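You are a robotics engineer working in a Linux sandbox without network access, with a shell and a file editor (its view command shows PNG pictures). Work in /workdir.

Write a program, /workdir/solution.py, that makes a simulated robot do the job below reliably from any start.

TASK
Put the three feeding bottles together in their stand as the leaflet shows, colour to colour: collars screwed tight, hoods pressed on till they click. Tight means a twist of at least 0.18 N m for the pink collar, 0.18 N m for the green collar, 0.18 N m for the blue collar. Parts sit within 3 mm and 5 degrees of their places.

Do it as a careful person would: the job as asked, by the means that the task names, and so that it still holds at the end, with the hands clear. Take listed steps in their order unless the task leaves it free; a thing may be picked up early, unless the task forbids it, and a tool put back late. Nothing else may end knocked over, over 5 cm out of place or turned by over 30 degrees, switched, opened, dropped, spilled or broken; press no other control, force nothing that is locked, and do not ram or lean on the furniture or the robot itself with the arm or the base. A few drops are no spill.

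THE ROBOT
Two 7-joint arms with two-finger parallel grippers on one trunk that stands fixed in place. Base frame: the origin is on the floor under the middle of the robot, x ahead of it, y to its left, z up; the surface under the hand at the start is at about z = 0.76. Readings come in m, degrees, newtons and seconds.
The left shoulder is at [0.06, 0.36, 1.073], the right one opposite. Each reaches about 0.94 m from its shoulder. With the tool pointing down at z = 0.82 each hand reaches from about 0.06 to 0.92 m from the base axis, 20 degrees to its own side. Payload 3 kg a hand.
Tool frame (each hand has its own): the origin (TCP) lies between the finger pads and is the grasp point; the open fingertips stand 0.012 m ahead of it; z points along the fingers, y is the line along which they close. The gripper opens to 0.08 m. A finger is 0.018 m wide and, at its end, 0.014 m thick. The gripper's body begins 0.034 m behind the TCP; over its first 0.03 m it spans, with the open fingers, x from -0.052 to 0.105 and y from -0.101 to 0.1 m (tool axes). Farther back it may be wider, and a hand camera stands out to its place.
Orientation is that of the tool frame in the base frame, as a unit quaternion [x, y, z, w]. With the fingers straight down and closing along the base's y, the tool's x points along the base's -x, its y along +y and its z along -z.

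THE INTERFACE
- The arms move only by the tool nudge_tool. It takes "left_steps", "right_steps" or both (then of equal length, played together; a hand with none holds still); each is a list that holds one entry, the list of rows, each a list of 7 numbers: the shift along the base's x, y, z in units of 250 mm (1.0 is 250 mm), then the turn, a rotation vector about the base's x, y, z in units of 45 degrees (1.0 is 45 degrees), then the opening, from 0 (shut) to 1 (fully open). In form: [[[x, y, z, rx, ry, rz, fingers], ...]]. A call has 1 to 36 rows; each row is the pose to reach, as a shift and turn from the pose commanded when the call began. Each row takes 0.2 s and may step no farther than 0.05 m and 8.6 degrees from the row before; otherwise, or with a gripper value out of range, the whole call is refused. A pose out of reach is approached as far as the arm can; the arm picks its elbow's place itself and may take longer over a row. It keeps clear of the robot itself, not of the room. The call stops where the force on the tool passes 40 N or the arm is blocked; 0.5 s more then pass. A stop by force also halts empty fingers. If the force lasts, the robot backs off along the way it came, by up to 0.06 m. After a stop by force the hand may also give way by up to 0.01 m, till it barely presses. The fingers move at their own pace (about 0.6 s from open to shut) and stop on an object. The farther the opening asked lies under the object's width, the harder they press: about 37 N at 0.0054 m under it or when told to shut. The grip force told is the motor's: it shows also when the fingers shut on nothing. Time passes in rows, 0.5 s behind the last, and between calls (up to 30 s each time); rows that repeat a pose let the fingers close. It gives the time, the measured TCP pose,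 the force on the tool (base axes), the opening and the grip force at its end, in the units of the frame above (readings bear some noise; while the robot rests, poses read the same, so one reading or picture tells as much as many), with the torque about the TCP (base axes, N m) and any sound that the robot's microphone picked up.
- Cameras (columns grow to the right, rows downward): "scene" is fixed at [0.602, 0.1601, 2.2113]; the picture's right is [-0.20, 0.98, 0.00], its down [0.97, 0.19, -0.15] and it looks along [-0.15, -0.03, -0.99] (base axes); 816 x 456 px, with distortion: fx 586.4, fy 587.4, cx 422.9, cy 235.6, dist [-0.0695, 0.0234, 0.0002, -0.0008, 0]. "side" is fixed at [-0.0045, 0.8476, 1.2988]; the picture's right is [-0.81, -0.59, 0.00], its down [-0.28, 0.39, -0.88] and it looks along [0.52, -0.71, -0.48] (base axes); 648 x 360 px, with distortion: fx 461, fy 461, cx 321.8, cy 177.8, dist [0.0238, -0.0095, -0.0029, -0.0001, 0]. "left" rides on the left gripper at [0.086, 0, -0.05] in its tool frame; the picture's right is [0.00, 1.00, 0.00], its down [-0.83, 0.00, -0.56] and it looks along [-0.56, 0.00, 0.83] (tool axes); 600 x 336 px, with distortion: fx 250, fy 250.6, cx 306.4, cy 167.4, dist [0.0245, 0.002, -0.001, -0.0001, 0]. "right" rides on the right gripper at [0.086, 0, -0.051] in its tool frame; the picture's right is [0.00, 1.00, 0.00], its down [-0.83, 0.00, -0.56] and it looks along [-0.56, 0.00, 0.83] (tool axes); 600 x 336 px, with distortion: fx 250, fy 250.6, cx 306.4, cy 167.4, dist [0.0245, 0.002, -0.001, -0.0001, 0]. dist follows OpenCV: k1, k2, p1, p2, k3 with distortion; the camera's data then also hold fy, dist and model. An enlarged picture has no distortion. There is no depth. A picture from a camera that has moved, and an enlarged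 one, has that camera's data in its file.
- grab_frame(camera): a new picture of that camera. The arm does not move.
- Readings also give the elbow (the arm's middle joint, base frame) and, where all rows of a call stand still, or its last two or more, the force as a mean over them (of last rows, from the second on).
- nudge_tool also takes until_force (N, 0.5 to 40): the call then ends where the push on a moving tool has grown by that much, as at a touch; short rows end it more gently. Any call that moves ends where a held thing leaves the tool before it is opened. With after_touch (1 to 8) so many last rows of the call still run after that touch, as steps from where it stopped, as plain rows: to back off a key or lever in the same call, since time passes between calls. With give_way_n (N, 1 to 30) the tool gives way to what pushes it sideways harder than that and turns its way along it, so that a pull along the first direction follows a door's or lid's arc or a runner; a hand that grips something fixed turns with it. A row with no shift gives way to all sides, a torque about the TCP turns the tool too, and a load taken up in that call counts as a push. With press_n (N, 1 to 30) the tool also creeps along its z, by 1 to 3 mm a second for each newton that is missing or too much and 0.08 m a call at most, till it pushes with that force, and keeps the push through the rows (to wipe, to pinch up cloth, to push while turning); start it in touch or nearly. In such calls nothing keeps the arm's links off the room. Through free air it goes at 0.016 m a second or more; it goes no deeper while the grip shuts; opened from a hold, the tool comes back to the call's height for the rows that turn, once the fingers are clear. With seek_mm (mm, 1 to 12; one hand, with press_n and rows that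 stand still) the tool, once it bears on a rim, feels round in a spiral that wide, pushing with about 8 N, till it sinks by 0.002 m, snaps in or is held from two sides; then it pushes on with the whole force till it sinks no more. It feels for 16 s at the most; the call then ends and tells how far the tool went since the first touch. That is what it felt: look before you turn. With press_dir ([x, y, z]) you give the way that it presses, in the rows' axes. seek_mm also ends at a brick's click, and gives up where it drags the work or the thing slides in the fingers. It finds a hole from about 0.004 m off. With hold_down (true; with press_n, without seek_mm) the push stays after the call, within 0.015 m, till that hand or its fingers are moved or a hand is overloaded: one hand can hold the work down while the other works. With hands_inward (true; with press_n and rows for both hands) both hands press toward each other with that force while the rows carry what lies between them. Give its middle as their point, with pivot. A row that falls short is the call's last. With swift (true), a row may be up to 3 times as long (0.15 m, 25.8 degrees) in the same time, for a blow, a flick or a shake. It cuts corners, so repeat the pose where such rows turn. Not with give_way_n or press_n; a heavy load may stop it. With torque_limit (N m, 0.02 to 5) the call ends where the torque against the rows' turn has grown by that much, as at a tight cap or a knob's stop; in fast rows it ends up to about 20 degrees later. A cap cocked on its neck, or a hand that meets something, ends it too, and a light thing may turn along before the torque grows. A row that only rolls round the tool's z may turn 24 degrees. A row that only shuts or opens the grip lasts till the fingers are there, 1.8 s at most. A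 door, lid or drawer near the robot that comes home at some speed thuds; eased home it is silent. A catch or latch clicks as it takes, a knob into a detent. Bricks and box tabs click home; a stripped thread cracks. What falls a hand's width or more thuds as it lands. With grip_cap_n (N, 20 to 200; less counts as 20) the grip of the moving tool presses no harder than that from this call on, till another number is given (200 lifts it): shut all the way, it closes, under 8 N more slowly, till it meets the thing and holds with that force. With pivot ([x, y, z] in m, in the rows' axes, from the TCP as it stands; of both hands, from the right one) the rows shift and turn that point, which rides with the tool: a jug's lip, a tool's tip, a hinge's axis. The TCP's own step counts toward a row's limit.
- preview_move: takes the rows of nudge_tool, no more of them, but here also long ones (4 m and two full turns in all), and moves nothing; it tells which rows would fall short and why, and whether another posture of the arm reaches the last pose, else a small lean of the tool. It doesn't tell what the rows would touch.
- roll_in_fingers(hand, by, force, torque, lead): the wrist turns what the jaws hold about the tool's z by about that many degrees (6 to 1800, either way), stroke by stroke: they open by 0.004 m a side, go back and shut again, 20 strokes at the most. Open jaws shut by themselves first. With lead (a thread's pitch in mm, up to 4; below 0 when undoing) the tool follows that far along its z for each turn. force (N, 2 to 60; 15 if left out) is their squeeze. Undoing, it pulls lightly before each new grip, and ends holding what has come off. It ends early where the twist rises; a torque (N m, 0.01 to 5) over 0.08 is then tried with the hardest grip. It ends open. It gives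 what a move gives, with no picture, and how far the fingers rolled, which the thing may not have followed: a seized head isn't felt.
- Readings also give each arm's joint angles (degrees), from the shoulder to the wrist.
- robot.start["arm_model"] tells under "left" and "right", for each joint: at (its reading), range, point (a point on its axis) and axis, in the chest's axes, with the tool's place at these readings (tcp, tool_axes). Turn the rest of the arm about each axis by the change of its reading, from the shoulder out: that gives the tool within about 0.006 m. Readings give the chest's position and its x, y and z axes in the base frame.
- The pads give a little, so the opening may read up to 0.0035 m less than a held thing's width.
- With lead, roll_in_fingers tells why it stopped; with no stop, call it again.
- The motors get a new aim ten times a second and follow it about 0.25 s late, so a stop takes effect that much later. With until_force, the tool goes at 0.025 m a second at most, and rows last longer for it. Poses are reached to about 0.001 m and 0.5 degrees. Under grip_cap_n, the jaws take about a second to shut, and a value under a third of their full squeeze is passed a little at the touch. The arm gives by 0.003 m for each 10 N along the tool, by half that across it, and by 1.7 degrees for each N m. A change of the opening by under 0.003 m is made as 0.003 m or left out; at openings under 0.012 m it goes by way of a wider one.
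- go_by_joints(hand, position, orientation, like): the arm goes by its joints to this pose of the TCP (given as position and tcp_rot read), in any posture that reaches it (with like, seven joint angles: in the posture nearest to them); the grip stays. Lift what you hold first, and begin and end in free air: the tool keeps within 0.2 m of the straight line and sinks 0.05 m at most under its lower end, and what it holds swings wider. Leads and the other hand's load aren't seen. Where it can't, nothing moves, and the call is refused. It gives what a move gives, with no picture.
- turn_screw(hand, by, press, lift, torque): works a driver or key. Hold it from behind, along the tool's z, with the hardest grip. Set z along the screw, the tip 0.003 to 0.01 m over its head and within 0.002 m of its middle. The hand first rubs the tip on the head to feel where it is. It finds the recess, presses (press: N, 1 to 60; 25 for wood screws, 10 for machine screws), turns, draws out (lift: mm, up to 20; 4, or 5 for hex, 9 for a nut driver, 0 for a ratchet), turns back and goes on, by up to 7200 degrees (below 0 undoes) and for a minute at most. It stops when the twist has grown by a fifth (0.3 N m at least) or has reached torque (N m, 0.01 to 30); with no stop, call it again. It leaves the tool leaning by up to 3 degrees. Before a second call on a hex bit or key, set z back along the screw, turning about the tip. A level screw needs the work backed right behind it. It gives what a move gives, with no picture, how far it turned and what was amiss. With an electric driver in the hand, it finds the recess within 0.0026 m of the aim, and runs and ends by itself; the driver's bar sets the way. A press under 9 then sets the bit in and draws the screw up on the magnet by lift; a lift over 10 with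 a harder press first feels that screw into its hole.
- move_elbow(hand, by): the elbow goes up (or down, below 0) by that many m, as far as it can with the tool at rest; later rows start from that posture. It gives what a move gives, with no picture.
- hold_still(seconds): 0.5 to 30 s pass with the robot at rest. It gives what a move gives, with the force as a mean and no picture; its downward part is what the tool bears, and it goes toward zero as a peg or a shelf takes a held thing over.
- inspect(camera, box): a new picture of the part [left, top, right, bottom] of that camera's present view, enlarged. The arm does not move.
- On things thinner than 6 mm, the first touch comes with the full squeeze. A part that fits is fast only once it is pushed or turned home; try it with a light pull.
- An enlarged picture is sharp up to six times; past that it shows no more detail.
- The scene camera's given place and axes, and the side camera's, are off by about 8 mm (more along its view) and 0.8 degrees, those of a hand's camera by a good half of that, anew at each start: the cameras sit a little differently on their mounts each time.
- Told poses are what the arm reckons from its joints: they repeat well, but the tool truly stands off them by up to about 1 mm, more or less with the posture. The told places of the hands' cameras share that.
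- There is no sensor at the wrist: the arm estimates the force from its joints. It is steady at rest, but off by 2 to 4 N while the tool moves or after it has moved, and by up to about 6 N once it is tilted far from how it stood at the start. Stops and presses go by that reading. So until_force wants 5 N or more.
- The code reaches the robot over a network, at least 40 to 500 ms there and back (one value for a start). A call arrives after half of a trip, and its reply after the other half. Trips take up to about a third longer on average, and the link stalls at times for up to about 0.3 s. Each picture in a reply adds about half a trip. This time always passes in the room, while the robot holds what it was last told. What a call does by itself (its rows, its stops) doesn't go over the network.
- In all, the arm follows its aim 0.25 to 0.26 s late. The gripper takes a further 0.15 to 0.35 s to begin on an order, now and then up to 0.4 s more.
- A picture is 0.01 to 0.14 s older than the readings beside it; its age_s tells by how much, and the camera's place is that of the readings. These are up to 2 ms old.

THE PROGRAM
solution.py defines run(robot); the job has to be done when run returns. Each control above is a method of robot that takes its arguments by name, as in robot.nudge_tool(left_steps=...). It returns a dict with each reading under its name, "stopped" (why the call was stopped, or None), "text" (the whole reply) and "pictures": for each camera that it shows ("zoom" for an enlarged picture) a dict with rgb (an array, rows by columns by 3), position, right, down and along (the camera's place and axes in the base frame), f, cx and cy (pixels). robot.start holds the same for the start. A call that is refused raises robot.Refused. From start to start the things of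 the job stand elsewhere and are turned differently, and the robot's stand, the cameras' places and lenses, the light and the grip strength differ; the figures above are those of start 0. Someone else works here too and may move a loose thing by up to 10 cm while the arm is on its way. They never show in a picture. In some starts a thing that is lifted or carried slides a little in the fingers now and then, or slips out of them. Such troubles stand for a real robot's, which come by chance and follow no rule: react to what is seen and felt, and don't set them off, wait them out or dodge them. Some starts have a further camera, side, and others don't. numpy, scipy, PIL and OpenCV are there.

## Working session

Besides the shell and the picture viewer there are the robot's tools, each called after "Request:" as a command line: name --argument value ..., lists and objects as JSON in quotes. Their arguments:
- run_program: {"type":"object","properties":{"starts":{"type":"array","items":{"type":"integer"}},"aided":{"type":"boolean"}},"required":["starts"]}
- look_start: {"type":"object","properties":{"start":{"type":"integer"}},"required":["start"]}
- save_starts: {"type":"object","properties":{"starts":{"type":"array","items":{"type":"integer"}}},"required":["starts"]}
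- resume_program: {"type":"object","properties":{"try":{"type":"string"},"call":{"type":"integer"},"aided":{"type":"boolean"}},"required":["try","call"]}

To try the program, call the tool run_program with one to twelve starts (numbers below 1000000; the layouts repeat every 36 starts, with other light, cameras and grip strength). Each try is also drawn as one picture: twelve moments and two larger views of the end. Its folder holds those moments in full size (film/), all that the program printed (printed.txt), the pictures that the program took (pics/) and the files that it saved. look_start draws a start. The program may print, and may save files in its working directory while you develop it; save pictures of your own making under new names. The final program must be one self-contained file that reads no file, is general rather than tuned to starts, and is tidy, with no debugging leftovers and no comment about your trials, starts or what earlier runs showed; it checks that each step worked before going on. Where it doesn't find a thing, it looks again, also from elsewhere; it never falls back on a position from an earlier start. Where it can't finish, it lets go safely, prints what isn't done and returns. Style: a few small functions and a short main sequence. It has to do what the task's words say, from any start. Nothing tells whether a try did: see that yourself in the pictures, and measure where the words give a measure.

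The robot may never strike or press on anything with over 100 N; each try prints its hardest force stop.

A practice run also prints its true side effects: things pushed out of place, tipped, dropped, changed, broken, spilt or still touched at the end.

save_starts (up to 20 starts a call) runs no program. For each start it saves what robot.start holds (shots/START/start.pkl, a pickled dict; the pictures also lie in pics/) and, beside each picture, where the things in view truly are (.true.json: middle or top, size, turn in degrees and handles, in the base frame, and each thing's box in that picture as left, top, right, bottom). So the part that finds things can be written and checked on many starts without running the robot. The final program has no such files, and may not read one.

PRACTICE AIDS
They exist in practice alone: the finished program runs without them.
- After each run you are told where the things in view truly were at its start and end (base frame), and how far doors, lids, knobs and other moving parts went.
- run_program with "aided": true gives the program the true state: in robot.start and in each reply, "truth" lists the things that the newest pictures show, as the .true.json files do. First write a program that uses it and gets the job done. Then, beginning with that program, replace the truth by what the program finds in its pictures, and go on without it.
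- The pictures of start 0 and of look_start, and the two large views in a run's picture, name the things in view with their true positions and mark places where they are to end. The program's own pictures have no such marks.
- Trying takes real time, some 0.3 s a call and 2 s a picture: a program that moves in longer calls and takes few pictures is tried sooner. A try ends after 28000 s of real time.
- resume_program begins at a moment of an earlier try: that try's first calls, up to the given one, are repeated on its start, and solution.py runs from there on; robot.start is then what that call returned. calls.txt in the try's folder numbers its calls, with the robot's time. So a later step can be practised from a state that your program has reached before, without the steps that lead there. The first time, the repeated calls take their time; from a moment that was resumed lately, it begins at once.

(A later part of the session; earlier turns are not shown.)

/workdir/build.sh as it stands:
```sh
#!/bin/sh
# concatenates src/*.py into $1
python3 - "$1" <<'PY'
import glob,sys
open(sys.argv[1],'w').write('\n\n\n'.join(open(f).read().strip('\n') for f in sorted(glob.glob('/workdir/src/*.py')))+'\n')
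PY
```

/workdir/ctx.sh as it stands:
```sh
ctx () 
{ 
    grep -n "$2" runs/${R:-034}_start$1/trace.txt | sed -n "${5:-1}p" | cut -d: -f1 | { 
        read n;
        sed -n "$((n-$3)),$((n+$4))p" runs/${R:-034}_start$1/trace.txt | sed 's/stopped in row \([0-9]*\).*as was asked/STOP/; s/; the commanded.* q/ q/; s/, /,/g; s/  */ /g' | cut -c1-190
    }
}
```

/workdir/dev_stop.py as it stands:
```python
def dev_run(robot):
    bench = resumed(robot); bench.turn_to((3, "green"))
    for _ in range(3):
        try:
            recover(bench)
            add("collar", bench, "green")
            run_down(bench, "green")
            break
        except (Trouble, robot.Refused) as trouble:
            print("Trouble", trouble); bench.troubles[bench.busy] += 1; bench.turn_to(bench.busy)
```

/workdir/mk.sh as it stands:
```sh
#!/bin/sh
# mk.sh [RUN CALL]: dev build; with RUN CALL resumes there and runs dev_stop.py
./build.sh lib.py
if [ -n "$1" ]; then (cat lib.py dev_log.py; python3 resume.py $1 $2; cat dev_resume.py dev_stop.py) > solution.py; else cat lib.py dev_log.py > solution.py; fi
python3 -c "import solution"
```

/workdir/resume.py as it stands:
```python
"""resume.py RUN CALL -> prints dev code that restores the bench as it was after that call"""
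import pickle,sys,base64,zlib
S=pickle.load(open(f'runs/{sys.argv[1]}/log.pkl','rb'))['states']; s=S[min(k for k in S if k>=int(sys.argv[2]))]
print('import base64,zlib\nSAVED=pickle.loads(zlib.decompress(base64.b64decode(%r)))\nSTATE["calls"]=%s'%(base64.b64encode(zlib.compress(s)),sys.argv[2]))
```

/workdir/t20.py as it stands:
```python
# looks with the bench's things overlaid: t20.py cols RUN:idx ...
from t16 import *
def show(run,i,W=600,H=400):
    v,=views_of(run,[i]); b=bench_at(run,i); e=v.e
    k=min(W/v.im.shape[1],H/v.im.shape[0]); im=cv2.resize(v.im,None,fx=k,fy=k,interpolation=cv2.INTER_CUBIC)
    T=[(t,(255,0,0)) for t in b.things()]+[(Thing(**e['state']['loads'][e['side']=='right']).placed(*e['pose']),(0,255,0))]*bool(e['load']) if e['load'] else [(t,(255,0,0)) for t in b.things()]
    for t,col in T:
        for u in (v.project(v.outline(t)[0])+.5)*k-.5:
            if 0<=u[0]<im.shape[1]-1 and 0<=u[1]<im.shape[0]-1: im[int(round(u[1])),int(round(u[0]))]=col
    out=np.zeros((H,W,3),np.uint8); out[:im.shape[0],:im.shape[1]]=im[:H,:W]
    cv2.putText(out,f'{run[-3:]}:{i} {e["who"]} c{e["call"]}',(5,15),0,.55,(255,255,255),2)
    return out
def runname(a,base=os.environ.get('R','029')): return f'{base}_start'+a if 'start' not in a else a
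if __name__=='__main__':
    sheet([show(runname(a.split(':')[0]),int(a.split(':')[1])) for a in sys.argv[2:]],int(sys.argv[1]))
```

```bash
cd /workdir; ./mk.sh; . ./ctx.sh; R=038 ctx 81 "does not stay put" 42 1 | cut -c1-150 | grep -v "seen_top\|revised"
```

```text
 176 348.8 fit check_load tube moved [-7.8,-0.5,-3.7] turned 9.9 match 0.80 [-0.0513,-0.0005,0.0132]
 176 348.8 fit check_load tube moved [-15.0,-0.6,-2.0] turned 11.5 match 0.69 [-0.0527,-0.0006,0.0256]
 176 348.8 fit check_load tube moved [-6.7,-0.7,11.3] turned 7.8 match 0.61 [-0.036,-0.0007,0.0478]
 176 348.8 fit check_load tube moved [-4.3,-0.6,9.5] turned 6.5 match 0.62 [-0.0232,-0.0006,0.0523]
 176 348.8 fit check_load tube moved [21.5,-0.7,-8.5] turned 0.8 match 0.49 [-0.0067,-0.0007,-0.0394]
 176 348.8 fit check_load tube moved [10.0,-0.6,1.4] turned 17.5 match 0.42 [-0.027,-0.0006,-0.0211]
 176 348.8 fit check_load tube moved [-5.3,-0.6,17.6] turned 27.4 match 0.72 [-0.0486,-0.0006,0.0055]
 176 348.8 fit check_load tube moved [-2.5,-0.6,7.3] turned 13.6 match 0.72 [-0.0492,-0.0006,0.0069]
 176 348.8 fit check_load tube moved [-3.1,-0.6,-2.7] turned 0.8 match 0.77 [-0.0501,-0.0006,0.0091]
 176 348.8 fit check_load tube moved [-7.2,-0.5,-10.2] turned 9.6 match 0.80 [-0.0514,-0.0005,0.0135]
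 176 348.8 fit check_load tube moved [-12.0,-0.6,-1.4] turned 2.5 match 0.57 [-0.0503,-0.0006,0.033]
 176 348.8 fit check_load tube moved [-6.2,-0.7,4.4] turned 7.5 match 0.65 [-0.036,-0.0007,0.0476]
 176 348.8 fit check_load tube moved [-4.7,-0.6,2.5] turned 5.6 match 0.60 [-0.0241,-0.0006,0.0521]
 176 348.8 == line_up left pink
 177 351.5 l rise [0.323,0.4644,0.8582] F [-0.2,0.3,-0.2] Tz 0.23 w 0.0359 q [-21,-13,-4,171,20,33,-36]
 178 355.2 l carry [0.4044,0.3007,0.858] F [0.0,0.1,-1.3] Tz 0.02 w 0.0359 q [-2,-5,11,162,35,28,-17]
 179 357.0 l rise [0.4042,0.3018,0.933] F [0.1,-0.1,-0.9] Tz 0.01 w 0.0359 q [-4,-20,10,162,27,43,-9]
 180 360.3 l carry [0.5171,0.0724,0.9329] F [0.3,1.0,-0.2] Tz 0.15 w 0.0359 q [7,9,23,131,18,37,22]
 181 362.2 l rise [0.5173,0.0724,1.0346] F [1.0,0.2,-0.2] Tz 0.08 w 0.0359 q [6,-1,22,126,18,52,24]
 182 364.7 l go [0.4892,0.0851,1.0944] F [0.5,-0.8,-1.4] Tz -0.08 w 0.0359 q [29,15,12,95,-17,106,-13]
 183 366.6 l go [0.5181,0.072,1.0341] F [3.7,-3.7,-0.5] Tz 0.16 w 0.0359 q [51,42,0,83,-55,130,-42]
 184 366.6 look 46 left confirm
 185 366.6 look 47 left line_up
 185 366.6 fit check_load tube moved [0.6,0.1,-0.6] turned 0.0 match 0.61 [-0.0492,0.0001,0.0078]
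 185 366.6 fit check_load tube moved [11.7,-0.0,3.8] turned 5.2 match 0.26 [-0.0205,-0.0,-0.0351]
 185 366.6 fit check_load tube moved [1.6,0.5,13.3] turned 17.5 match 0.39 [-0.0396,0.0005,-0.016]
 185 366.6 fit check_load tube moved [-0.6,0.1,21.4] turned 26.4 match 0.56 [-0.048,0.0001,0.0038]
 185 366.6 fit check_load tube moved [1.5,0.0,11.7] turned 14.2 match 0.63 [-0.0489,0.0,0.0069]
 185 366.6 fit check_load tube moved [0.6,0.1,-0.4] turned 0.2 match 0.61 [-0.0493,0.0001,0.008]
 185 366.6 fit check_load tube moved [-5.3,-0.0,-4.4] turned 5.5 match 0.45 [-0.0513,-0.0,0.0166]
 185 366.6 fit check_load tube moved [-11.0,-0.0,-0.9] turned 3.9 match 0.48 [-0.05,-0.0,0.0313]
 185 366.6 fit check_load tube moved [-2.5,-0.0,7.9] turned 12.0 match 0.51 [-0.0318,-0.0,0.0491]
 185 366.6 fit check_load tube moved [-4.9,-0.0,4.4] turned 6.6 match 0.57 [-0.0225,-0.0,0.0518]
 185 366.6 fit check_load tube moved [0.5,0.2,0.6] turned 12.0 match 0.19 [-0.0388,0.0002,-0.0383]
 185 366.6 fit check_load tube moved [1.6,-0.2,12.2] turned 17.2 match 0.25 [-0.0466,-0.0002,-0.0171]
 185 366.6 fit check_load tube moved [12.4,0.2,3.9] turned 4.8 match 0.36 [-0.042,0.0002,-0.0138]
 185 366.6 fit check_load tube moved [8.5,0.0,11.6] turned 14.2 match 0.63 [-0.0489,0.0,0.0069]
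 185 366.6 fit check_load tube moved [7.5,0.1,-0.2] turned 0.4 match 0.62 [-0.0494,0.0001,0.0082]
 185 366.6 fit check_load tube moved [1.9,0.0,-5.5] turned 6.6 match 0.43 [-0.0511,0.0,0.0156]
 185 366.6 fit check_load tube moved [-5.4,-0.0,-5.7] turned 9.5 match 0.53 [-0.0513,-0.0,0.0266]
 185 366.6 fit check_load tube moved [4.1,0.0,8.0] turned 11.8 match 0.54 [-0.0322,0.0,0.0492]
 185 366.6 fit check_load tube moved [-5.8,0.0,1.9] turned 1.8 match 0.56 [-0.0304,0.0,0.0493]
 185 366.6 !! the tube does not stay put in the fingers
 185 366.6 == recover
```

```bash
cd /workdir; R=038 python3 t20.py 3 81:44 81:45 81:46 81:47 76:39 76:45; grep -n "look" runs/038_start76/trace.txt | sed -n '36,60p' | awk '{printf "%s:%s(%s) ", $2,$5,$7}'
```

```text
133:35(confirm) 138:36(lay_down) 141:37(confirm) 144:38(pick) 149:39(pick) 159:40(overview) 161:41(overview) 163:42(overview) 165:43(overview) 167:44(overview) 169:45(confirm) 172:46(pick) 177:47(pick) 183:48(confirm) 187:49(confirm) 192:50(lay_down) 198:51(overview) 200:52(overview) 202:53(overview) 204:54(overview) 206:55(overview) 208:56(overview) 210:57(overview) 213:58(overview) 215:59(overview) 
```

View /workdir/v/a.png

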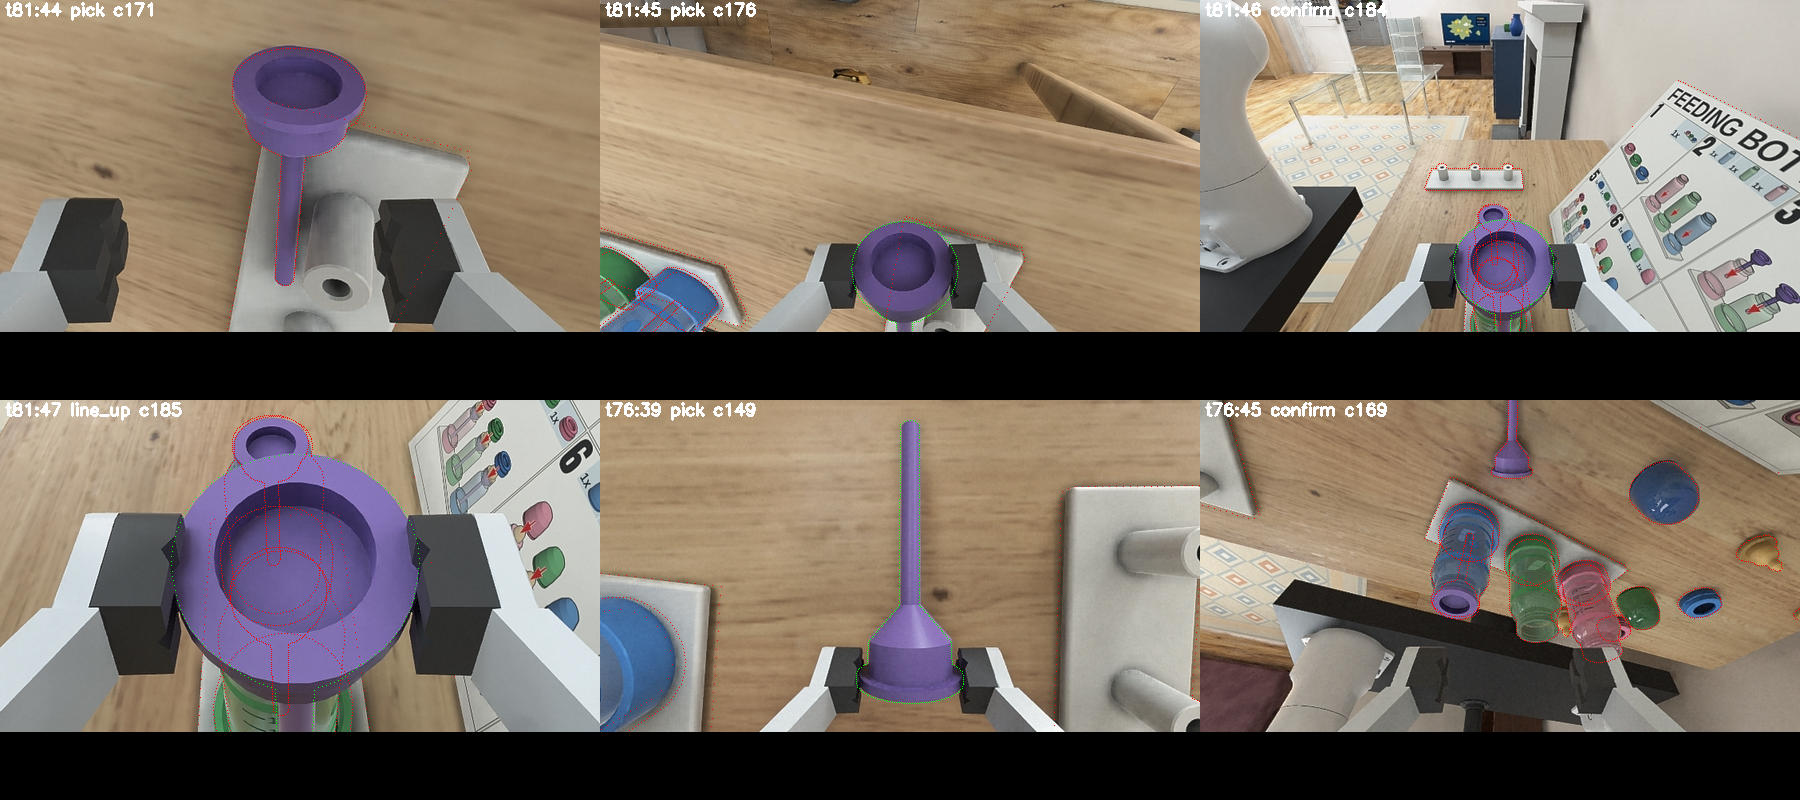

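```bash
cd /workdir; ./mk.sh
```

```text
(no output)
```

Request:
run_program --starts '[84,85,86,87,88,89,90,91,92,93,94,95]'

```text
start 84: the program ran to its end; ended at 1163 s after 677 calls; force stops 2, the hardest at 40 N; side effects: none; picture: runs/039_start84/film.png
truly, at the start (base frame, m): bottle stand middle [0.555, 0.11, 0.776], turned -17.0 degrees; pink feeding bottle middle [0.607, 0.396, 0.817], turned -49.0 degrees; vent tube middle [0.451, 0.259, 0.771], turned -95.0 degrees; teat middle [0.646, -0.063, 0.782], turned -71.0 degrees; green feeding bottle middle [0.56, 0.3, 0.817], turned -42.0 degrees; vent tube middle [0.759, 0.414, 0.771], turned 129.0 degrees; teat middle [0.739, -0.157, 0.782], turned -109.0 degrees; blue feeding bottle middle [0.445, 0.376, 0.817], turned -66.0 degrees; vent tube middle [0.654, 0.278, 0.771], turned 63.0 degrees; teat middle [0.831, -0.224, 0.782], turned 15.0 degrees; pink collar middle [0.642, -0.156, 0.769], turned 25.0 degrees; pink hood middle [0.688, -0.298, 0.785], turned 0.0 degrees; green collar middle [0.429, -0.108, 0.769], turned -21.0 degrees; green hood middle [0.435, -0.336, 0.785], turned -16.0 degrees; blue collar middle [0.513, -0.122, 0.769], turned -1.0 degrees; blue hood middle [0.577, -0.259, 0.785], turned -56.0 degrees
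truly, at the end (base frame, m): bottle stand middle [0.557, 0.111, 0.776], turned -17.0 degrees; pink feeding bottle middle [0.476, 0.135, 0.827], turned -89.0 degrees; vent tube middle [0.639, 0.086, 0.836], turned -161.0 degrees; teat middle [0.639, 0.087, 0.904], turned -80.0 degrees; green feeding bottle middle [0.557, 0.11, 0.827], turned -65.0 degrees; vent tube middle [0.476, 0.135, 0.836], turned -106.0 degrees; teat middle [0.557, 0.111, 0.904], turned -106.0 degrees; blue feeding bottle middle [0.639, 0.086, 0.827], turned -106.0 degrees; vent tube middle [0.557, 0.111, 0.836], turned -33.0 degrees; teat middle [0.476, 0.136, 0.904], turned 42.0 degrees; pink collar middle [0.476, 0.135, 0.883], turned 146.0 degrees; pink hood middle [0.476, 0.135, 0.91], turned 45.0 degrees; green collar middle [0.557, 0.11, 0.883], turned 59.0 degrees; green hood middle [0.557, 0.11, 0.91], turned 17.0 degrees; blue collar middle [0.639, 0.086, 0.883], turned 105.0 degrees; blue hood middle [0.639, 0.086, 0.91], turned -28.0 degrees
The blue collar is tight at 0.43 N m.
The green collar is tight at 0.65 N m.
The pink collar is tight at 0.60 N m.
real 2307 sim 1163.1

start 85: the program ran to its end; ended at 1288 s after 670 calls; force stops 2, the hardest at 40 N; side effects: none; picture: runs/039_start85/film.png
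truly, at the start (base frame, m): bottle stand middle [0.474, 0.091, 0.776], turned -93.0 degrees; pink feeding bottle middle [0.357, 0.26, 0.817], turned -128.0 degrees; vent tube middle [0.263, 0.122, 0.771], turned 5.0 degrees; teat middle [0.338, -0.353, 0.782], turned -177.0 degrees; green feeding bottle middle [0.366, 0.135, 0.817], turned -120.0 degrees; vent tube middle [0.404, 0.548, 0.771], turned -178.0 degrees; teat middle [0.271, -0.044, 0.782], turned -101.0 degrees; blue feeding bottle middle [0.464, 0.274, 0.817], turned 94.0 degrees; vent tube middle [0.506, 0.511, 0.771], turned -105.0 degrees; teat middle [0.551, -0.27, 0.782], turned -177.0 degrees; pink collar middle [0.629, -0.184, 0.769], turned -155.0 degrees; pink hood middle [0.41, -0.342, 0.785], turned -3.0 degrees; green collar middle [0.341, 0.035, 0.769], turned 117.0 degrees; green hood middle [0.561, -0.375, 0.785], turned 150.0 degrees; blue collar middle [0.451, -0.238, 0.769], turned 99.0 degrees; blue hood middle [0.353, -0.221, 0.785], turned 56.0 degrees
truly, at the end (base frame, m): bottle stand middle [0.475, 0.091, 0.776], turned -93.0 degrees; pink feeding bottle middle [0.479, 0.175, 0.827], turned -137.0 degrees; vent tube middle [0.476, 0.091, 0.836], turned -52.0 degrees; teat middle [0.479, 0.175, 0.904], turned -121.0 degrees; green feeding bottle middle [0.475, 0.091, 0.827], turned -143.0 degrees; vent tube middle [0.47, 0.004, 0.836], turned -87.0 degrees; teat middle [0.476, 0.091, 0.904], turned -126.0 degrees; blue feeding bottle middle [0.47, 0.005, 0.827], turned -6.0 degrees; vent tube middle [0.479, 0.175, 0.836], turned 95.0 degrees; teat middle [0.47, 0.004, 0.904], turned -163.0 degrees; pink collar middle [0.479, 0.175, 0.883], turned -38.0 degrees; pink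 hood middle [0.479, 0.175, 0.91], turned 42.0 degrees; green collar middle [0.475, 0.091, 0.883], turned -152.0 degrees; green hood middle [0.475, 0.091, 0.91], turned -165.0 degrees; blue collar middle [0.47, 0.005, 0.883], turned -143.0 degrees; blue hood middle [0.47, 0.005, 0.91], turned 72.0 degrees
Trouble: the blue bottle does not go home.
Trouble: no hand can get at the pink collar.
The blue collar is tight at 0.56 N m.
The green collar is tight at 1.07 N m.
The pink collar is tight at 0.46 N m.
real 2338 sim 1287.5

start 86: the program ran to its end; ended at 1129 s after 661 calls; force stops 1, the hardest at 40 N; side effects: none; picture: runs/039_start86/film.png
truly, at the start (base frame, m): bottle stand middle [0.48, 0.097, 0.776], turned -89.0 degrees; pink feeding bottle middle [0.36, 0.596, 0.817], turned 125.0 degrees; vent tube middle [0.277, 0.553, 0.771], turned 173.0 degrees; teat middle [0.291, -0.041, 0.782], turned 102.0 degrees; green feeding bottle middle [0.363, 0.099, 0.817], turned 28.0 degrees; vent tube middle [0.609, 0.466, 0.771], turned 17.0 degrees; teat middle [0.337, -0.351, 0.782], turned -26.0 degrees; blue feeding bottle middle [0.382, 0.391, 0.817], turned -19.0 degrees; vent tube middle [0.362, 0.225, 0.771], turned -3.0 degrees; teat middle [0.547, -0.316, 0.782], turned 170.0 degrees; pink collar middle [0.536, -0.241, 0.769], turned -101.0 degrees; pink hood middle [0.5, -0.124, 0.785], turned 97.0 degrees; green collar middle [0.279, 0.14, 0.769], turned -100.0 degrees; green hood middle [0.352, -0.205, 0.785], turned -38.0 degrees; blue collar middle [0.405, -0.106, 0.769], turned -39.0 degrees; blue hood middle [0.61, -0.154, 0.785], turned 150.0 degrees
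truly, at the end (base frame, m): bottle stand middle [0.481, 0.097, 0.776], turned -89.0 degrees; pink feeding bottle middle [0.48, 0.182, 0.827], turned 65.0 degrees; vent tube middle [0.483, 0.012, 0.836], turned -89.0 degrees; teat middle [0.481, 0.096, 0.904], turned 96.0 degrees; green feeding bottle middle [0.481, 0.096, 0.827], turned 40.0 degrees; vent tube middle [0.481, 0.096, 0.836], turned -93.0 degrees; teat middle [0.48, 0.183, 0.904], turned 73.0 degrees; blue feeding bottle middle [0.483, 0.012, 0.827], turned -77.0 degrees; vent tube middle [0.479, 0.183, 0.836], turned -177.0 degrees; teat middle [0.483, 0.011, 0.904], turned -165.0 degrees; pink collar middle [0.48, 0.182, 0.883], turned 14.0 degrees; pink hood middle [0.48, 0.182, 0.91], turned 112.0 degrees; green collar middle [0.481, 0.096, 0.883], turned -54.0 degrees; green hood middle [0.481, 0.096, 0.91], turned -21.0 degrees; blue collar middle [0.483, 0.012, 0.883], turned 49.0 degrees; blue hood middle [0.483, 0.012, 0.91], turned 170.0 degrees
The blue collar is tight at 0.58 N m.
The green collar is tight at 0.67 N m.
The pink collar is tight at 0.48 N m.
real 2111 sim 1128.8

start 87: the program ran to its end; ended at 1307 s after 686 calls; force stops 1, the hardest at 40 N; side effects: none; picture: runs/039_start87/film.png
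truly, at the start (base frame, m): bottle stand middle [0.396, 0.077, 0.776], turned 26.0 degrees; pink feeding bottle middle [0.482, 0.297, 0.817], turned -99.0 degrees; vent tube middle [0.285, 0.447, 0.775], turned -134.0 degrees; teat middle [0.304, -0.342, 0.782], turned 8.0 degrees; green feeding bottle middle [0.393, 0.279, 0.817], turned -76.0 degrees; vent tube middle [0.595, 0.496, 0.771], turned -69.0 degrees; teat middle [0.591, -0.26, 0.782], turned -174.0 degrees; blue feeding bottle middle [0.307, 0.269, 0.817], turned -147.0 degrees; vent tube middle [0.443, 0.45, 0.778], turned 36.0 degrees; teat middle [0.452, -0.069, 0.782], turned 97.0 degrees; pink collar middle [0.519, -0.196, 0.769], turned -88.0 degrees; pink hood middle [0.439, -0.282, 0.785], turned 96.0 degrees; green collar middle [0.305, -0.171, 0.769], turned -74.0 degrees; green hood middle [0.561, -0.382, 0.785], turned 124.0 degrees; blue collar middle [0.357, -0.081, 0.769], turned -124.0 degrees; blue hood middle [0.282, -0.256, 0.785], turned -21.0 degrees
truly, at the end (base frame, m): bottle stand middle [0.393, 0.078, 0.776], turned 24.0 degrees; pink feeding bottle middle [0.316, 0.042, 0.827], turned -163.0 degrees; vent tube middle [0.316, 0.042, 0.836], turned 170.0 degrees; teat middle [0.316, 0.041, 0.904], turned 62.0 degrees; green feeding bottle middle [0.393, 0.077, 0.827], turned -100.0 degrees; vent tube middle [0.471, 0.112, 0.836], turned -36.0 degrees; teat middle [0.471, 0.112, 0.904], turned -151.0 degrees; blue feeding bottle middle [0.471, 0.113, 0.827], turned -168.0 degrees; vent tube middle [0.393, 0.078, 0.836], turned -136.0 degrees; teat middle [0.393, 0.077, 0.904], turned 96.0 degrees; pink collar middle [0.316, 0.042, 0.883], turned 50.0 degrees; pink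 hood middle [0.316, 0.042, 0.91], turned 153.0 degrees; green collar middle [0.393, 0.077, 0.883], turned 20.0 degrees; green hood middle [0.393, 0.077, 0.91], turned -163.0 degrees; blue collar middle [0.471, 0.113, 0.883], turned -40.0 degrees; blue hood middle [0.471, 0.113, 0.91], turned 6.0 degrees
Trouble: the pink bottle does not sit right over the pink ring.
The blue collar is tight at 0.57 N m.
The green collar is tight at 0.46 N m.
The pink collar is tight at 0.43 N m.
Trouble: something on the table has moved.
real 2327 sim 1306.5

start 88: the program ran to its end; ended at 1099 s after 644 calls; force stops 1, the hardest at 40 N; side effects: none; picture: runs/039_start88/film.png
truly, at the start (base frame, m): bottle stand middle [0.457, 0.142, 0.776], turned -93.0 degrees; pink feeding bottle middle [0.314, 0.294, 0.817], turned 92.0 degrees; vent tube middle [0.31, 0.205, 0.771], turned 106.0 degrees; teat middle [0.382, -0.113, 0.782], turned -106.0 degrees; green feeding bottle middle [0.652, 0.47, 0.817], turned -16.0 degrees; vent tube middle [0.558, 0.591, 0.771], turned -119.0 degrees; teat middle [0.59, -0.147, 0.782], turned 18.0 degrees; blue feeding bottle middle [0.336, 0.398, 0.817], turned 73.0 degrees; vent tube middle [0.397, 0.608, 0.771], turned -63.0 degrees; teat middle [0.621, -0.262, 0.782], turned 103.0 degrees; pink collar middle [0.381, -0.043, 0.769], turned -99.0 degrees; pink hood middle [0.391, -0.209, 0.785], turned -25.0 degrees; green collar middle [0.281, -0.036, 0.769], turned 149.0 degrees; green hood middle [0.282, -0.166, 0.785], turned -102.0 degrees; blue collar middle [0.331, 0.119, 0.769], turned -101.0 degrees; blue hood middle [0.487, -0.089, 0.785], turned -74.0 degrees
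truly, at the end (base frame, m): bottle stand middle [0.457, 0.142, 0.776], turned -93.0 degrees; pink feeding bottle middle [0.462, 0.227, 0.827], turned 69.0 degrees; vent tube middle [0.462, 0.227, 0.836], turned -51.0 degrees; teat middle [0.462, 0.227, 0.904], turned -115.0 degrees; green feeding bottle middle [0.457, 0.142, 0.827], turned -74.0 degrees; vent tube middle [0.456, 0.143, 0.836], turned -54.0 degrees; teat middle [0.456, 0.143, 0.904], turned 30.0 degrees; blue feeding bottle middle [0.454, 0.057, 0.827], turned 133.0 degrees; vent tube middle [0.454, 0.057, 0.836], turned 114.0 degrees; teat middle [0.454, 0.057, 0.904], turned -124.0 degrees; pink collar middle [0.462, 0.227, 0.883], turned -4.0 degrees; pink hood middle [0.462, 0.227, 0.91], turned 3.0 degrees; green collar middle [0.457, 0.142, 0.883], turned -134.0 degrees; green hood middle [0.457, 0.142, 0.91], turned -89.0 degrees; blue collar middle [0.454, 0.057, 0.883], turned 92.0 degrees; blue hood middle [0.454, 0.057, 0.91], turned -58.0 degrees
The blue collar is tight at 0.53 N m.
The green collar is tight at 0.49 N m.
The pink collar is tight at 0.71 N m.
real 2145 sim 1098.7

start 89: the program ran to its end; ended at 1257 s after 763 calls; force stops 0; side effects: none; picture: runs/039_start89/film.png
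truly, at the start (base frame, m): bottle stand middle [0.623, 0.088, 0.776], turned -75.0 degrees; pink feeding bottle middle [0.498, 0.12, 0.817], turned 101.0 degrees; vent tube middle [0.583, 0.303, 0.771], turned -23.0 degrees; teat middle [0.408, -0.225, 0.782], turned -154.0 degrees; green feeding bottle middle [0.571, 0.53, 0.817], turned -174.0 degrees; vent tube middle [0.638, 0.294, 0.771], turned 48.0 degrees; teat middle [0.645, -0.128, 0.782], turned 112.0 degrees; blue feeding bottle middle [0.462, 0.275, 0.817], turned -153.0 degrees; vent tube middle [0.381, 0.42, 0.766], turned 92.0 degrees; teat middle [0.691, -0.26, 0.782], turned 56.0 degrees; pink collar middle [0.478, 0.014, 0.769], turned -156.0 degrees; pink hood middle [0.746, -0.338, 0.785], turned -2.0 degrees; green collar middle [0.522, -0.39, 0.769], turned 116.0 degrees; green hood middle [0.496, -0.239, 0.785], turned 62.0 degrees; blue collar middle [0.44, -0.103, 0.769], turned -145.0 degrees; blue hood middle [0.545, -0.105, 0.785], turned 0.0 degrees
truly, at the end (base frame, m): bottle stand middle [0.623, 0.088, 0.776], turned -75.0 degrees; pink feeding bottle middle [0.601, 0.171, 0.827], turned 108.0 degrees; vent tube middle [0.623, 0.087, 0.836], turned -81.0 degrees; teat middle [0.601, 0.172, 0.904], turned -9.0 degrees; green feeding bottle middle [0.622, 0.088, 0.827], turned 125.0 degrees; vent tube middle [0.601, 0.171, 0.836], turned -70.0 degrees; teat middle [0.622, 0.088, 0.904], turned 114.0 degrees; blue feeding bottle middle [0.644, 0.005, 0.827], turned 86.0 degrees; vent tube middle [0.644, 0.005, 0.836], turned -50.0 degrees; teat middle [0.643, 0.005, 0.904], turned 81.0 degrees; pink collar middle [0.601, 0.171, 0.883], turned -75.0 degrees; pink hood middle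 [0.601, 0.171, 0.91], turned 29.0 degrees; green collar middle [0.622, 0.088, 0.883], turned -77.0 degrees; green hood middle [0.622, 0.088, 0.91], turned 77.0 degrees; blue collar middle [0.644, 0.005, 0.883], turned -59.0 degrees; blue hood middle [0.644, 0.005, 0.91], turned 44.0 degrees
Trouble: the blue bottle does not go home.
Trouble: something on the table has moved.
Trouble: something on the table has moved.
The blue collar is tight at 0.41 N m.
The green collar is tight at 0.40 N m.
The pink collar is tight at 0.50 N m.
real 2400 sim 1256.5

start 90: the program ran to its end; ended at 1158 s after 684 calls; force stops 1, the hardest at 40 N; side effects: none; picture: runs/039_start90/film.png
truly, at the start (base frame, m): bottle stand middle [0.508, 0.139, 0.776], turned 96.0 degrees; pink feeding bottle middle [0.368, 0.255, 0.817], turned -12.0 degrees; vent tube middle [0.518, 0.466, 0.775], turned -2.0 degrees; teat middle [0.311, -0.003, 0.782], turned -113.0 degrees; green feeding bottle middle [0.558, 0.355, 0.817], turned -168.0 degrees; vent tube middle [0.712, 0.423, 0.771], turned 118.0 degrees; teat middle [0.511, -0.233, 0.782], turned 169.0 degrees; blue feeding bottle middle [0.356, 0.372, 0.817], turned 9.0 degrees; vent tube middle [0.641, 0.564, 0.771], turned -177.0 degrees; teat middle [0.529, -0.054, 0.782], turned 149.0 degrees; pink collar middle [0.393, -0.017, 0.769], turned -54.0 degrees; pink hood middle [0.503, -0.316, 0.785], turned -117.0 degrees; green collar middle [0.3, -0.285, 0.769], turned 158.0 degrees; green hood middle [0.356, -0.133, 0.785], turned -96.0 degrees; blue collar middle [0.362, 0.095, 0.769], turned -141.0 degrees; blue hood middle [0.602, -0.258, 0.785], turned -98.0 degrees
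truly, at the end (base frame, m): bottle stand middle [0.508, 0.139, 0.776], turned 96.0 degrees; pink feeding bottle middle [0.517, 0.055, 0.827], turned -24.0 degrees; vent tube middle [0.508, 0.139, 0.836], turned -121.0 degrees; teat middle [0.508, 0.138, 0.904], turned -104.0 degrees; green feeding bottle middle [0.508, 0.138, 0.827], turned 167.0 degrees; vent tube middle [0.635, 0.346, 0.773], turned -19.0 degrees; teat middle [0.511, -0.233, 0.782], turned 169.0 degrees; blue feeding bottle middle [0.498, 0.224, 0.827], turned -10.0 degrees; vent tube middle [0.498, 0.223, 0.836], turned -85.0 degrees; teat middle [0.498, 0.224, 0.904], turned 154.0 degrees; pink collar middle [0.393, -0.017, 0.769], turned -54.0 degrees; pink hood middle [0.503, -0.316, 0.785], turned -117.0 degrees; green collar middle [0.508, 0.138, 0.883], turned -125.0 degrees; green hood middle [0.508, 0.138, 0.91], turned -69.0 degrees; blue collar middle [0.498, 0.224, 0.883], turned -76.0 degrees; blue hood middle [0.498, 0.224, 0.91], turned -53.0 degrees
Trouble: the tube slipped out of the fingers.
Trouble: the fingers missed the tube.
Trouble: the fingers missed the tube.
Trouble: the fingers missed the tube.
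Trouble: the fingers missed the tube.
Trouble: the fingers missed the tube.
Trouble: the teat is not seen where it was.
The blue collar is tight at 0.56 N m.
The green collar is tight at 0.58 N m.
Not done: the pink bottle lacks its vent tube and all that comes after.
real 1969 sim 1157.7

start 91: the program ran to its end; ended at 1130 s after 615 calls; force stops 0; side effects: none; picture: runs/039_start91/film.png
truly, at the start (base frame, m): bottle stand middle [0.429, 0.119, 0.776], turned 60.0 degrees; pink feeding bottle middle [0.5, 0.387, 0.817], turned 120.0 degrees; vent tube middle [0.498, 0.575, 0.771], turned -97.0 degrees; teat middle [0.6, 0.041, 0.782], turned 58.0 degrees; green feeding bottle middle [0.609, 0.331, 0.817], turned -95.0 degrees; vent tube middle [0.473, 0.294, 0.771], turned 106.0 degrees; teat middle [0.591, 0.241, 0.782], turned 101.0 degrees; blue feeding bottle middle [0.394, 0.365, 0.817], turned 132.0 degrees; vent tube middle [0.701, 0.491, 0.771], turned -177.0 degrees; teat middle [0.699, -0.326, 0.782], turned 102.0 degrees; pink collar middle [0.69, -0.21, 0.769], turned 101.0 degrees; pink hood middle [0.566, -0.198, 0.785], turned 72.0 degrees; green collar middle [0.348, -0.09, 0.769], turned -133.0 degrees; green hood middle [0.454, -0.307, 0.785], turned 21.0 degrees; blue collar middle [0.456, -0.168, 0.769], turned -73.0 degrees; blue hood middle [0.506, -0.067, 0.785], turned -32.0 degrees
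truly, at the end (base frame, m): bottle stand middle [0.43, 0.119, 0.776], turned 60.0 degrees; pink feeding bottle middle [0.387, 0.046, 0.827], turned 71.0 degrees; vent tube middle [0.386, 0.046, 0.836], turned -126.0 degrees; teat middle [0.472, 0.192, 0.904], turned 63.0 degrees; green feeding bottle middle [0.429, 0.119, 0.827], turned -97.0 degrees; vent tube middle [0.429, 0.118, 0.836], turned -124.0 degrees; teat middle [0.386, 0.046, 0.904], turned 63.0 degrees; blue feeding bottle middle [0.472, 0.192, 0.827], turned 108.0 degrees; vent tube middle [0.472, 0.192, 0.836], turned -90.0 degrees; teat middle [0.429, 0.118, 0.904], turned 144.0 degrees; pink collar middle [0.387, 0.046, 0.883], turned -128.0 degrees; pink hood middle [0.387, 0.046, 0.91], turned 101.0 degrees; green collar middle [0.429, 0.119, 0.883], turned -23.0 degrees; green hood middle [0.429, 0.119, 0.91], turned 66.0 degrees; blue collar middle [0.472, 0.192, 0.883], turned 37.0 degrees; blue hood middle [0.472, 0.192, 0.91], turned -16.0 degrees
The blue collar is tight at 0.43 N m.
The green collar is tight at 0.35 N m.
The pink collar is tight at 0.38 N m.
real 2172 sim 1129.5

start 92: the program ran to its end; ended at 1457 s after 712 calls; force stops 1, the hardest at 40 N; side effects: none; picture: runs/039_start92/film.png
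truly, at the start (base frame, m): bottle stand middle [0.58, 0.164, 0.776], turned -86.0 degrees; pink feeding bottle middle [0.822, 0.434, 0.817], turned 0.0 degrees; vent tube middle [0.44, 0.476, 0.771], turned 34.0 degrees; teat middle [0.433, -0.094, 0.782], turned -107.0 degrees; green feeding bottle middle [0.45, 0.23, 0.817], turned -121.0 degrees; vent tube middle [0.467, 0.619, 0.771], turned 41.0 degrees; teat middle [0.474, 0.149, 0.782], turned -91.0 degrees; blue feeding bottle middle [0.517, 0.362, 0.817], turned 146.0 degrees; vent tube middle [0.595, 0.5, 0.775], turned 163.0 degrees; teat middle [0.673, 0.036, 0.782], turned 81.0 degrees; pink collar middle [0.646, -0.066, 0.769], turned 119.0 degrees; pink hood middle [0.621, -0.3, 0.785], turned 101.0 degrees; green collar middle [0.434, -0.318, 0.769], turned -60.0 degrees; green hood middle [0.518, -0.136, 0.785], turned -89.0 degrees; blue collar middle [0.471, 0.058, 0.769], turned -114.0 degrees; blue hood middle [0.543, -0.044, 0.785], turned 93.0 degrees
truly, at the end (base frame, m): bottle stand middle [0.581, 0.163, 0.776], turned -86.0 degrees; pink feeding bottle middle [0.575, 0.249, 0.827], turned -93.0 degrees; vent tube middle [0.574, 0.249, 0.836], turned -35.0 degrees; teat middle [0.581, 0.163, 0.904], turned -109.0 degrees; green feeding bottle middle [0.581, 0.164, 0.827], turned -130.0 degrees; vent tube middle [0.581, 0.164, 0.836], turned -128.0 degrees; teat middle [0.586, 0.079, 0.904], turned -101.0 degrees; blue feeding bottle middle [0.587, 0.079, 0.827], turned 112.0 degrees; vent tube middle [0.587, 0.079, 0.836], turned -97.0 degrees; teat middle [0.575, 0.249, 0.904], turned -135.0 degrees; pink collar middle [0.575, 0.249, 0.883], turned 5.0 degrees; pink hood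 middle [0.575, 0.249, 0.91], turned -34.0 degrees; green collar middle [0.581, 0.164, 0.883], turned 146.0 degrees; green hood middle [0.581, 0.164, 0.91], turned -64.0 degrees; blue collar middle [0.587, 0.079, 0.883], turned -45.0 degrees; blue hood middle [0.587, 0.079, 0.91], turned 110.0 degrees
Trouble: the tube slipped out of the fingers.
Trouble: the tube does not stay put in the fingers.
The blue collar is tight at 0.43 N m.
The green collar is tight at 0.62 N m.
The pink collar is tight at 0.44 N m.
real 2619 sim 1456.2

start 93: the program ran to its end; ended at 1120 s after 663 calls; force stops 0; side effects: none; picture: runs/039_start93/film.png
truly, at the start (base frame, m): bottle stand middle [0.533, 0.062, 0.776], turned -87.0 degrees; pink feeding bottle middle [0.484, 0.292, 0.817], turned -90.0 degrees; vent tube middle [0.349, 0.186, 0.771], turned 24.0 degrees; teat middle [0.371, 0.066, 0.782], turned -22.0 degrees; green feeding bottle middle [0.577, 0.318, 0.817], turned -4.0 degrees; vent tube middle [0.636, 0.553, 0.775], turned 81.0 degrees; teat middle [0.564, 0.239, 0.782], turned 16.0 degrees; blue feeding bottle middle [0.489, 0.544, 0.817], turned -99.0 degrees; vent tube middle [0.432, 0.377, 0.771], turned 176.0 degrees; teat middle [0.492, -0.274, 0.782], turned -103.0 degrees; pink collar middle [0.483, -0.358, 0.769], turned -32.0 degrees; pink hood middle [0.569, -0.176, 0.785], turned 33.0 degrees; green collar middle [0.39, -0.106, 0.769], turned -152.0 degrees; green hood middle [0.343, -0.317, 0.785], turned 15.0 degrees; blue collar middle [0.463, -0.193, 0.769], turned 177.0 degrees; blue hood middle [0.706, -0.26, 0.785], turned 27.0 degrees
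truly, at the end (base frame, m): bottle stand middle [0.496, -0.008, 0.776], turned -87.0 degrees; pink feeding bottle middle [0.492, 0.076, 0.827], turned -132.0 degrees; vent tube middle [0.5, -0.094, 0.836], turned -87.0 degrees; teat middle [0.495, -0.008, 0.904], turned -79.0 degrees; green feeding bottle middle [0.495, -0.008, 0.827], turned -43.0 degrees; vent tube middle [0.492, 0.077, 0.836], turned -109.0 degrees; teat middle [0.492, 0.077, 0.904], turned -13.0 degrees; blue feeding bottle middle [0.5, -0.094, 0.827], turned 150.0 degrees; vent tube middle [0.496, -0.008, 0.836], turned -49.0 degrees; teat middle [0.5, -0.095, 0.904], turned -96.0 degrees; pink collar middle [0.492, 0.076, 0.883], turned 92.0 degrees; pink hood middle [0.492, 0.076, 0.91], turned 76.0 degrees; green collar middle [0.495, -0.008, 0.883], turned -68.0 degrees; green hood middle [0.495, -0.008, 0.91], turned 45.0 degrees; blue collar middle [0.5, -0.094, 0.883], turned -65.0 degrees; blue hood middle [0.5, -0.094, 0.91], turned 58.0 degrees
Trouble: the looks at the stand do not agree.
Trouble: the blue bottle does not go home.
The blue collar is tight at 0.90 N m.
The green collar is tight at 0.73 N m.
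The pink collar is tight at 0.63 N m.
real 2107 sim 1119.5

start 94: the program ran to its end; ended at 1218 s after 713 calls; force stops 1, the hardest at 40 N; side effects: none; picture: runs/039_start94/film.png
truly, at the start (base frame, m): bottle stand middle [0.583, 0.153, 0.776], turned -107.0 degrees; pink feeding bottle middle [0.443, 0.18, 0.817], turned -72.0 degrees; vent tube middle [0.663, 0.568, 0.771], turned -121.0 degrees; teat middle [0.435, 0.057, 0.782], turned -16.0 degrees; green feeding bottle middle [0.605, 0.394, 0.817], turned -119.0 degrees; vent tube middle [0.445, 0.592, 0.771], turned -152.0 degrees; teat middle [0.677, -0.156, 0.782], turned -120.0 degrees; blue feeding bottle middle [0.517, 0.374, 0.817], turned -98.0 degrees; vent tube middle [0.435, 0.276, 0.771], turned -168.0 degrees; teat middle [0.589, -0.064, 0.782], turned -22.0 degrees; pink collar middle [0.483, -0.097, 0.769], turned 22.0 degrees; pink hood middle [0.568, -0.208, 0.785], turned -73.0 degrees; green collar middle [0.646, -0.325, 0.769], turned 15.0 degrees; green hood middle [0.486, -0.203, 0.785], turned -74.0 degrees; blue collar middle [0.477, -0.301, 0.769], turned -127.0 degrees; blue hood middle [0.805, -0.12, 0.785], turned -30.0 degrees
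truly, at the end (base frame, m): bottle stand middle [0.583, 0.154, 0.776], turned -107.0 degrees; pink feeding bottle middle [0.609, 0.235, 0.827], turned -62.0 degrees; vent tube middle [0.608, 0.236, 0.836], turned -29.0 degrees; teat middle [0.558, 0.073, 0.904], turned -13.0 degrees; green feeding bottle middle [0.584, 0.154, 0.827], turned -147.0 degrees; vent tube middle [0.557, 0.073, 0.836], turned -69.0 degrees; teat middle [0.608, 0.235, 0.904], turned -135.0 degrees; blue feeding bottle middle [0.557, 0.073, 0.827], turned -137.0 degrees; vent tube middle [0.583, 0.154, 0.836], turned -62.0 degrees; teat middle [0.584, 0.154, 0.904], turned -38.0 degrees; pink collar middle [0.609, 0.235, 0.883], turned -51.0 degrees; pink hood middle [0.609, 0.235, 0.91], turned 107.0 degrees; green collar middle [0.584, 0.154, 0.883], turned 156.0 degrees; green hood middle [0.584, 0.154, 0.91], turned -14.0 degrees; blue collar middle [0.557, 0.073, 0.883], turned -15.0 degrees; blue hood middle [0.557, 0.073, 0.91], turned -16.0 degrees
Trouble: the teat is not seen where it was.
Trouble: something on the table has moved.
The blue collar is tight at 0.38 N m.
The green collar is tight at 0.49 N m.
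The pink collar is tight at 0.67 N m.
real 2336 sim 1217.7

start 95: the program ran to its end; ended at 1521 s after 737 calls; force stops 0; side effects: none; picture: runs/039_start95/film.png
truly, at the start (base frame, m): bottle stand middle [0.431, 0.119, 0.776], turned -91.0 degrees; pink feeding bottle middle [0.377, 0.621, 0.817], turned 161.0 degrees; vent tube middle [0.402, 0.334, 0.771], turned 83.0 degrees; teat middle [0.248, 0.179, 0.782], turned -174.0 degrees; green feeding bottle middle [0.287, 0.363, 0.817], turned -148.0 degrees; vent tube middle [0.302, 0.226, 0.771], turned -175.0 degrees; teat middle [0.347, 0.149, 0.782], turned -88.0 degrees; blue feeding bottle middle [0.264, 0.098, 0.817], turned 132.0 degrees; vent tube middle [0.482, 0.564, 0.771], turned 90.0 degrees; teat middle [0.519, 0.237, 0.782], turned 111.0 degrees; pink collar middle [0.41, -0.097, 0.769], turned 172.0 degrees; pink hood middle [0.307, -0.196, 0.785], turned -108.0 degrees; green collar middle [0.321, -0.006, 0.769], turned 113.0 degrees; green hood middle [0.418, -0.211, 0.785], turned -59.0 degrees; blue collar middle [0.411, -0.302, 0.769], turned -167.0 degrees; blue hood middle [0.57, -0.234, 0.785], turned -102.0 degrees
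truly, at the end (base frame, m): bottle stand middle [0.431, 0.119, 0.776], turned -91.0 degrees; pink feeding bottle middle [0.432, 0.203, 0.827], turned 73.0 degrees; vent tube middle [0.433, 0.202, 0.836], turned -110.0 degrees; teat middle [0.43, 0.032, 0.904], turned 153.0 degrees; green feeding bottle middle [0.432, 0.118, 0.827], turned 180.0 degrees; vent tube middle [0.432, 0.119, 0.836], turned -111.0 degrees; teat middle [0.432, 0.118, 0.904], turned -105.0 degrees; blue feeding bottle middle [0.43, 0.033, 0.827], turned 114.0 degrees; vent tube middle [0.43, 0.033, 0.836], turned -108.0 degrees; teat middle [0.433, 0.202, 0.904], turned 85.0 degrees; pink collar middle [0.432, 0.203, 0.883], turned -94.0 degrees; pink hood middle [0.432, 0.203, 0.91], turned -91.0 degrees; green collar middle [0.432, 0.118, 0.883], turned -157.0 degrees; green hood middle [0.432, 0.118, 0.91], turned -17.0 degrees; blue collar middle [0.43, 0.033, 0.883], turned -26.0 degrees; blue hood middle [0.43, 0.033, 0.91], turned -58.0 degrees
Trouble: it found no way there; nothing moved.
Trouble: it found no way there; nothing moved.
Trouble: it found no way there; nothing moved.
The blue collar is tight at 0.39 N m.
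The green collar is tight at 0.50 N m.
The pink collar is tight at 0.82 N m.
real 2589 sim 1519.9
```

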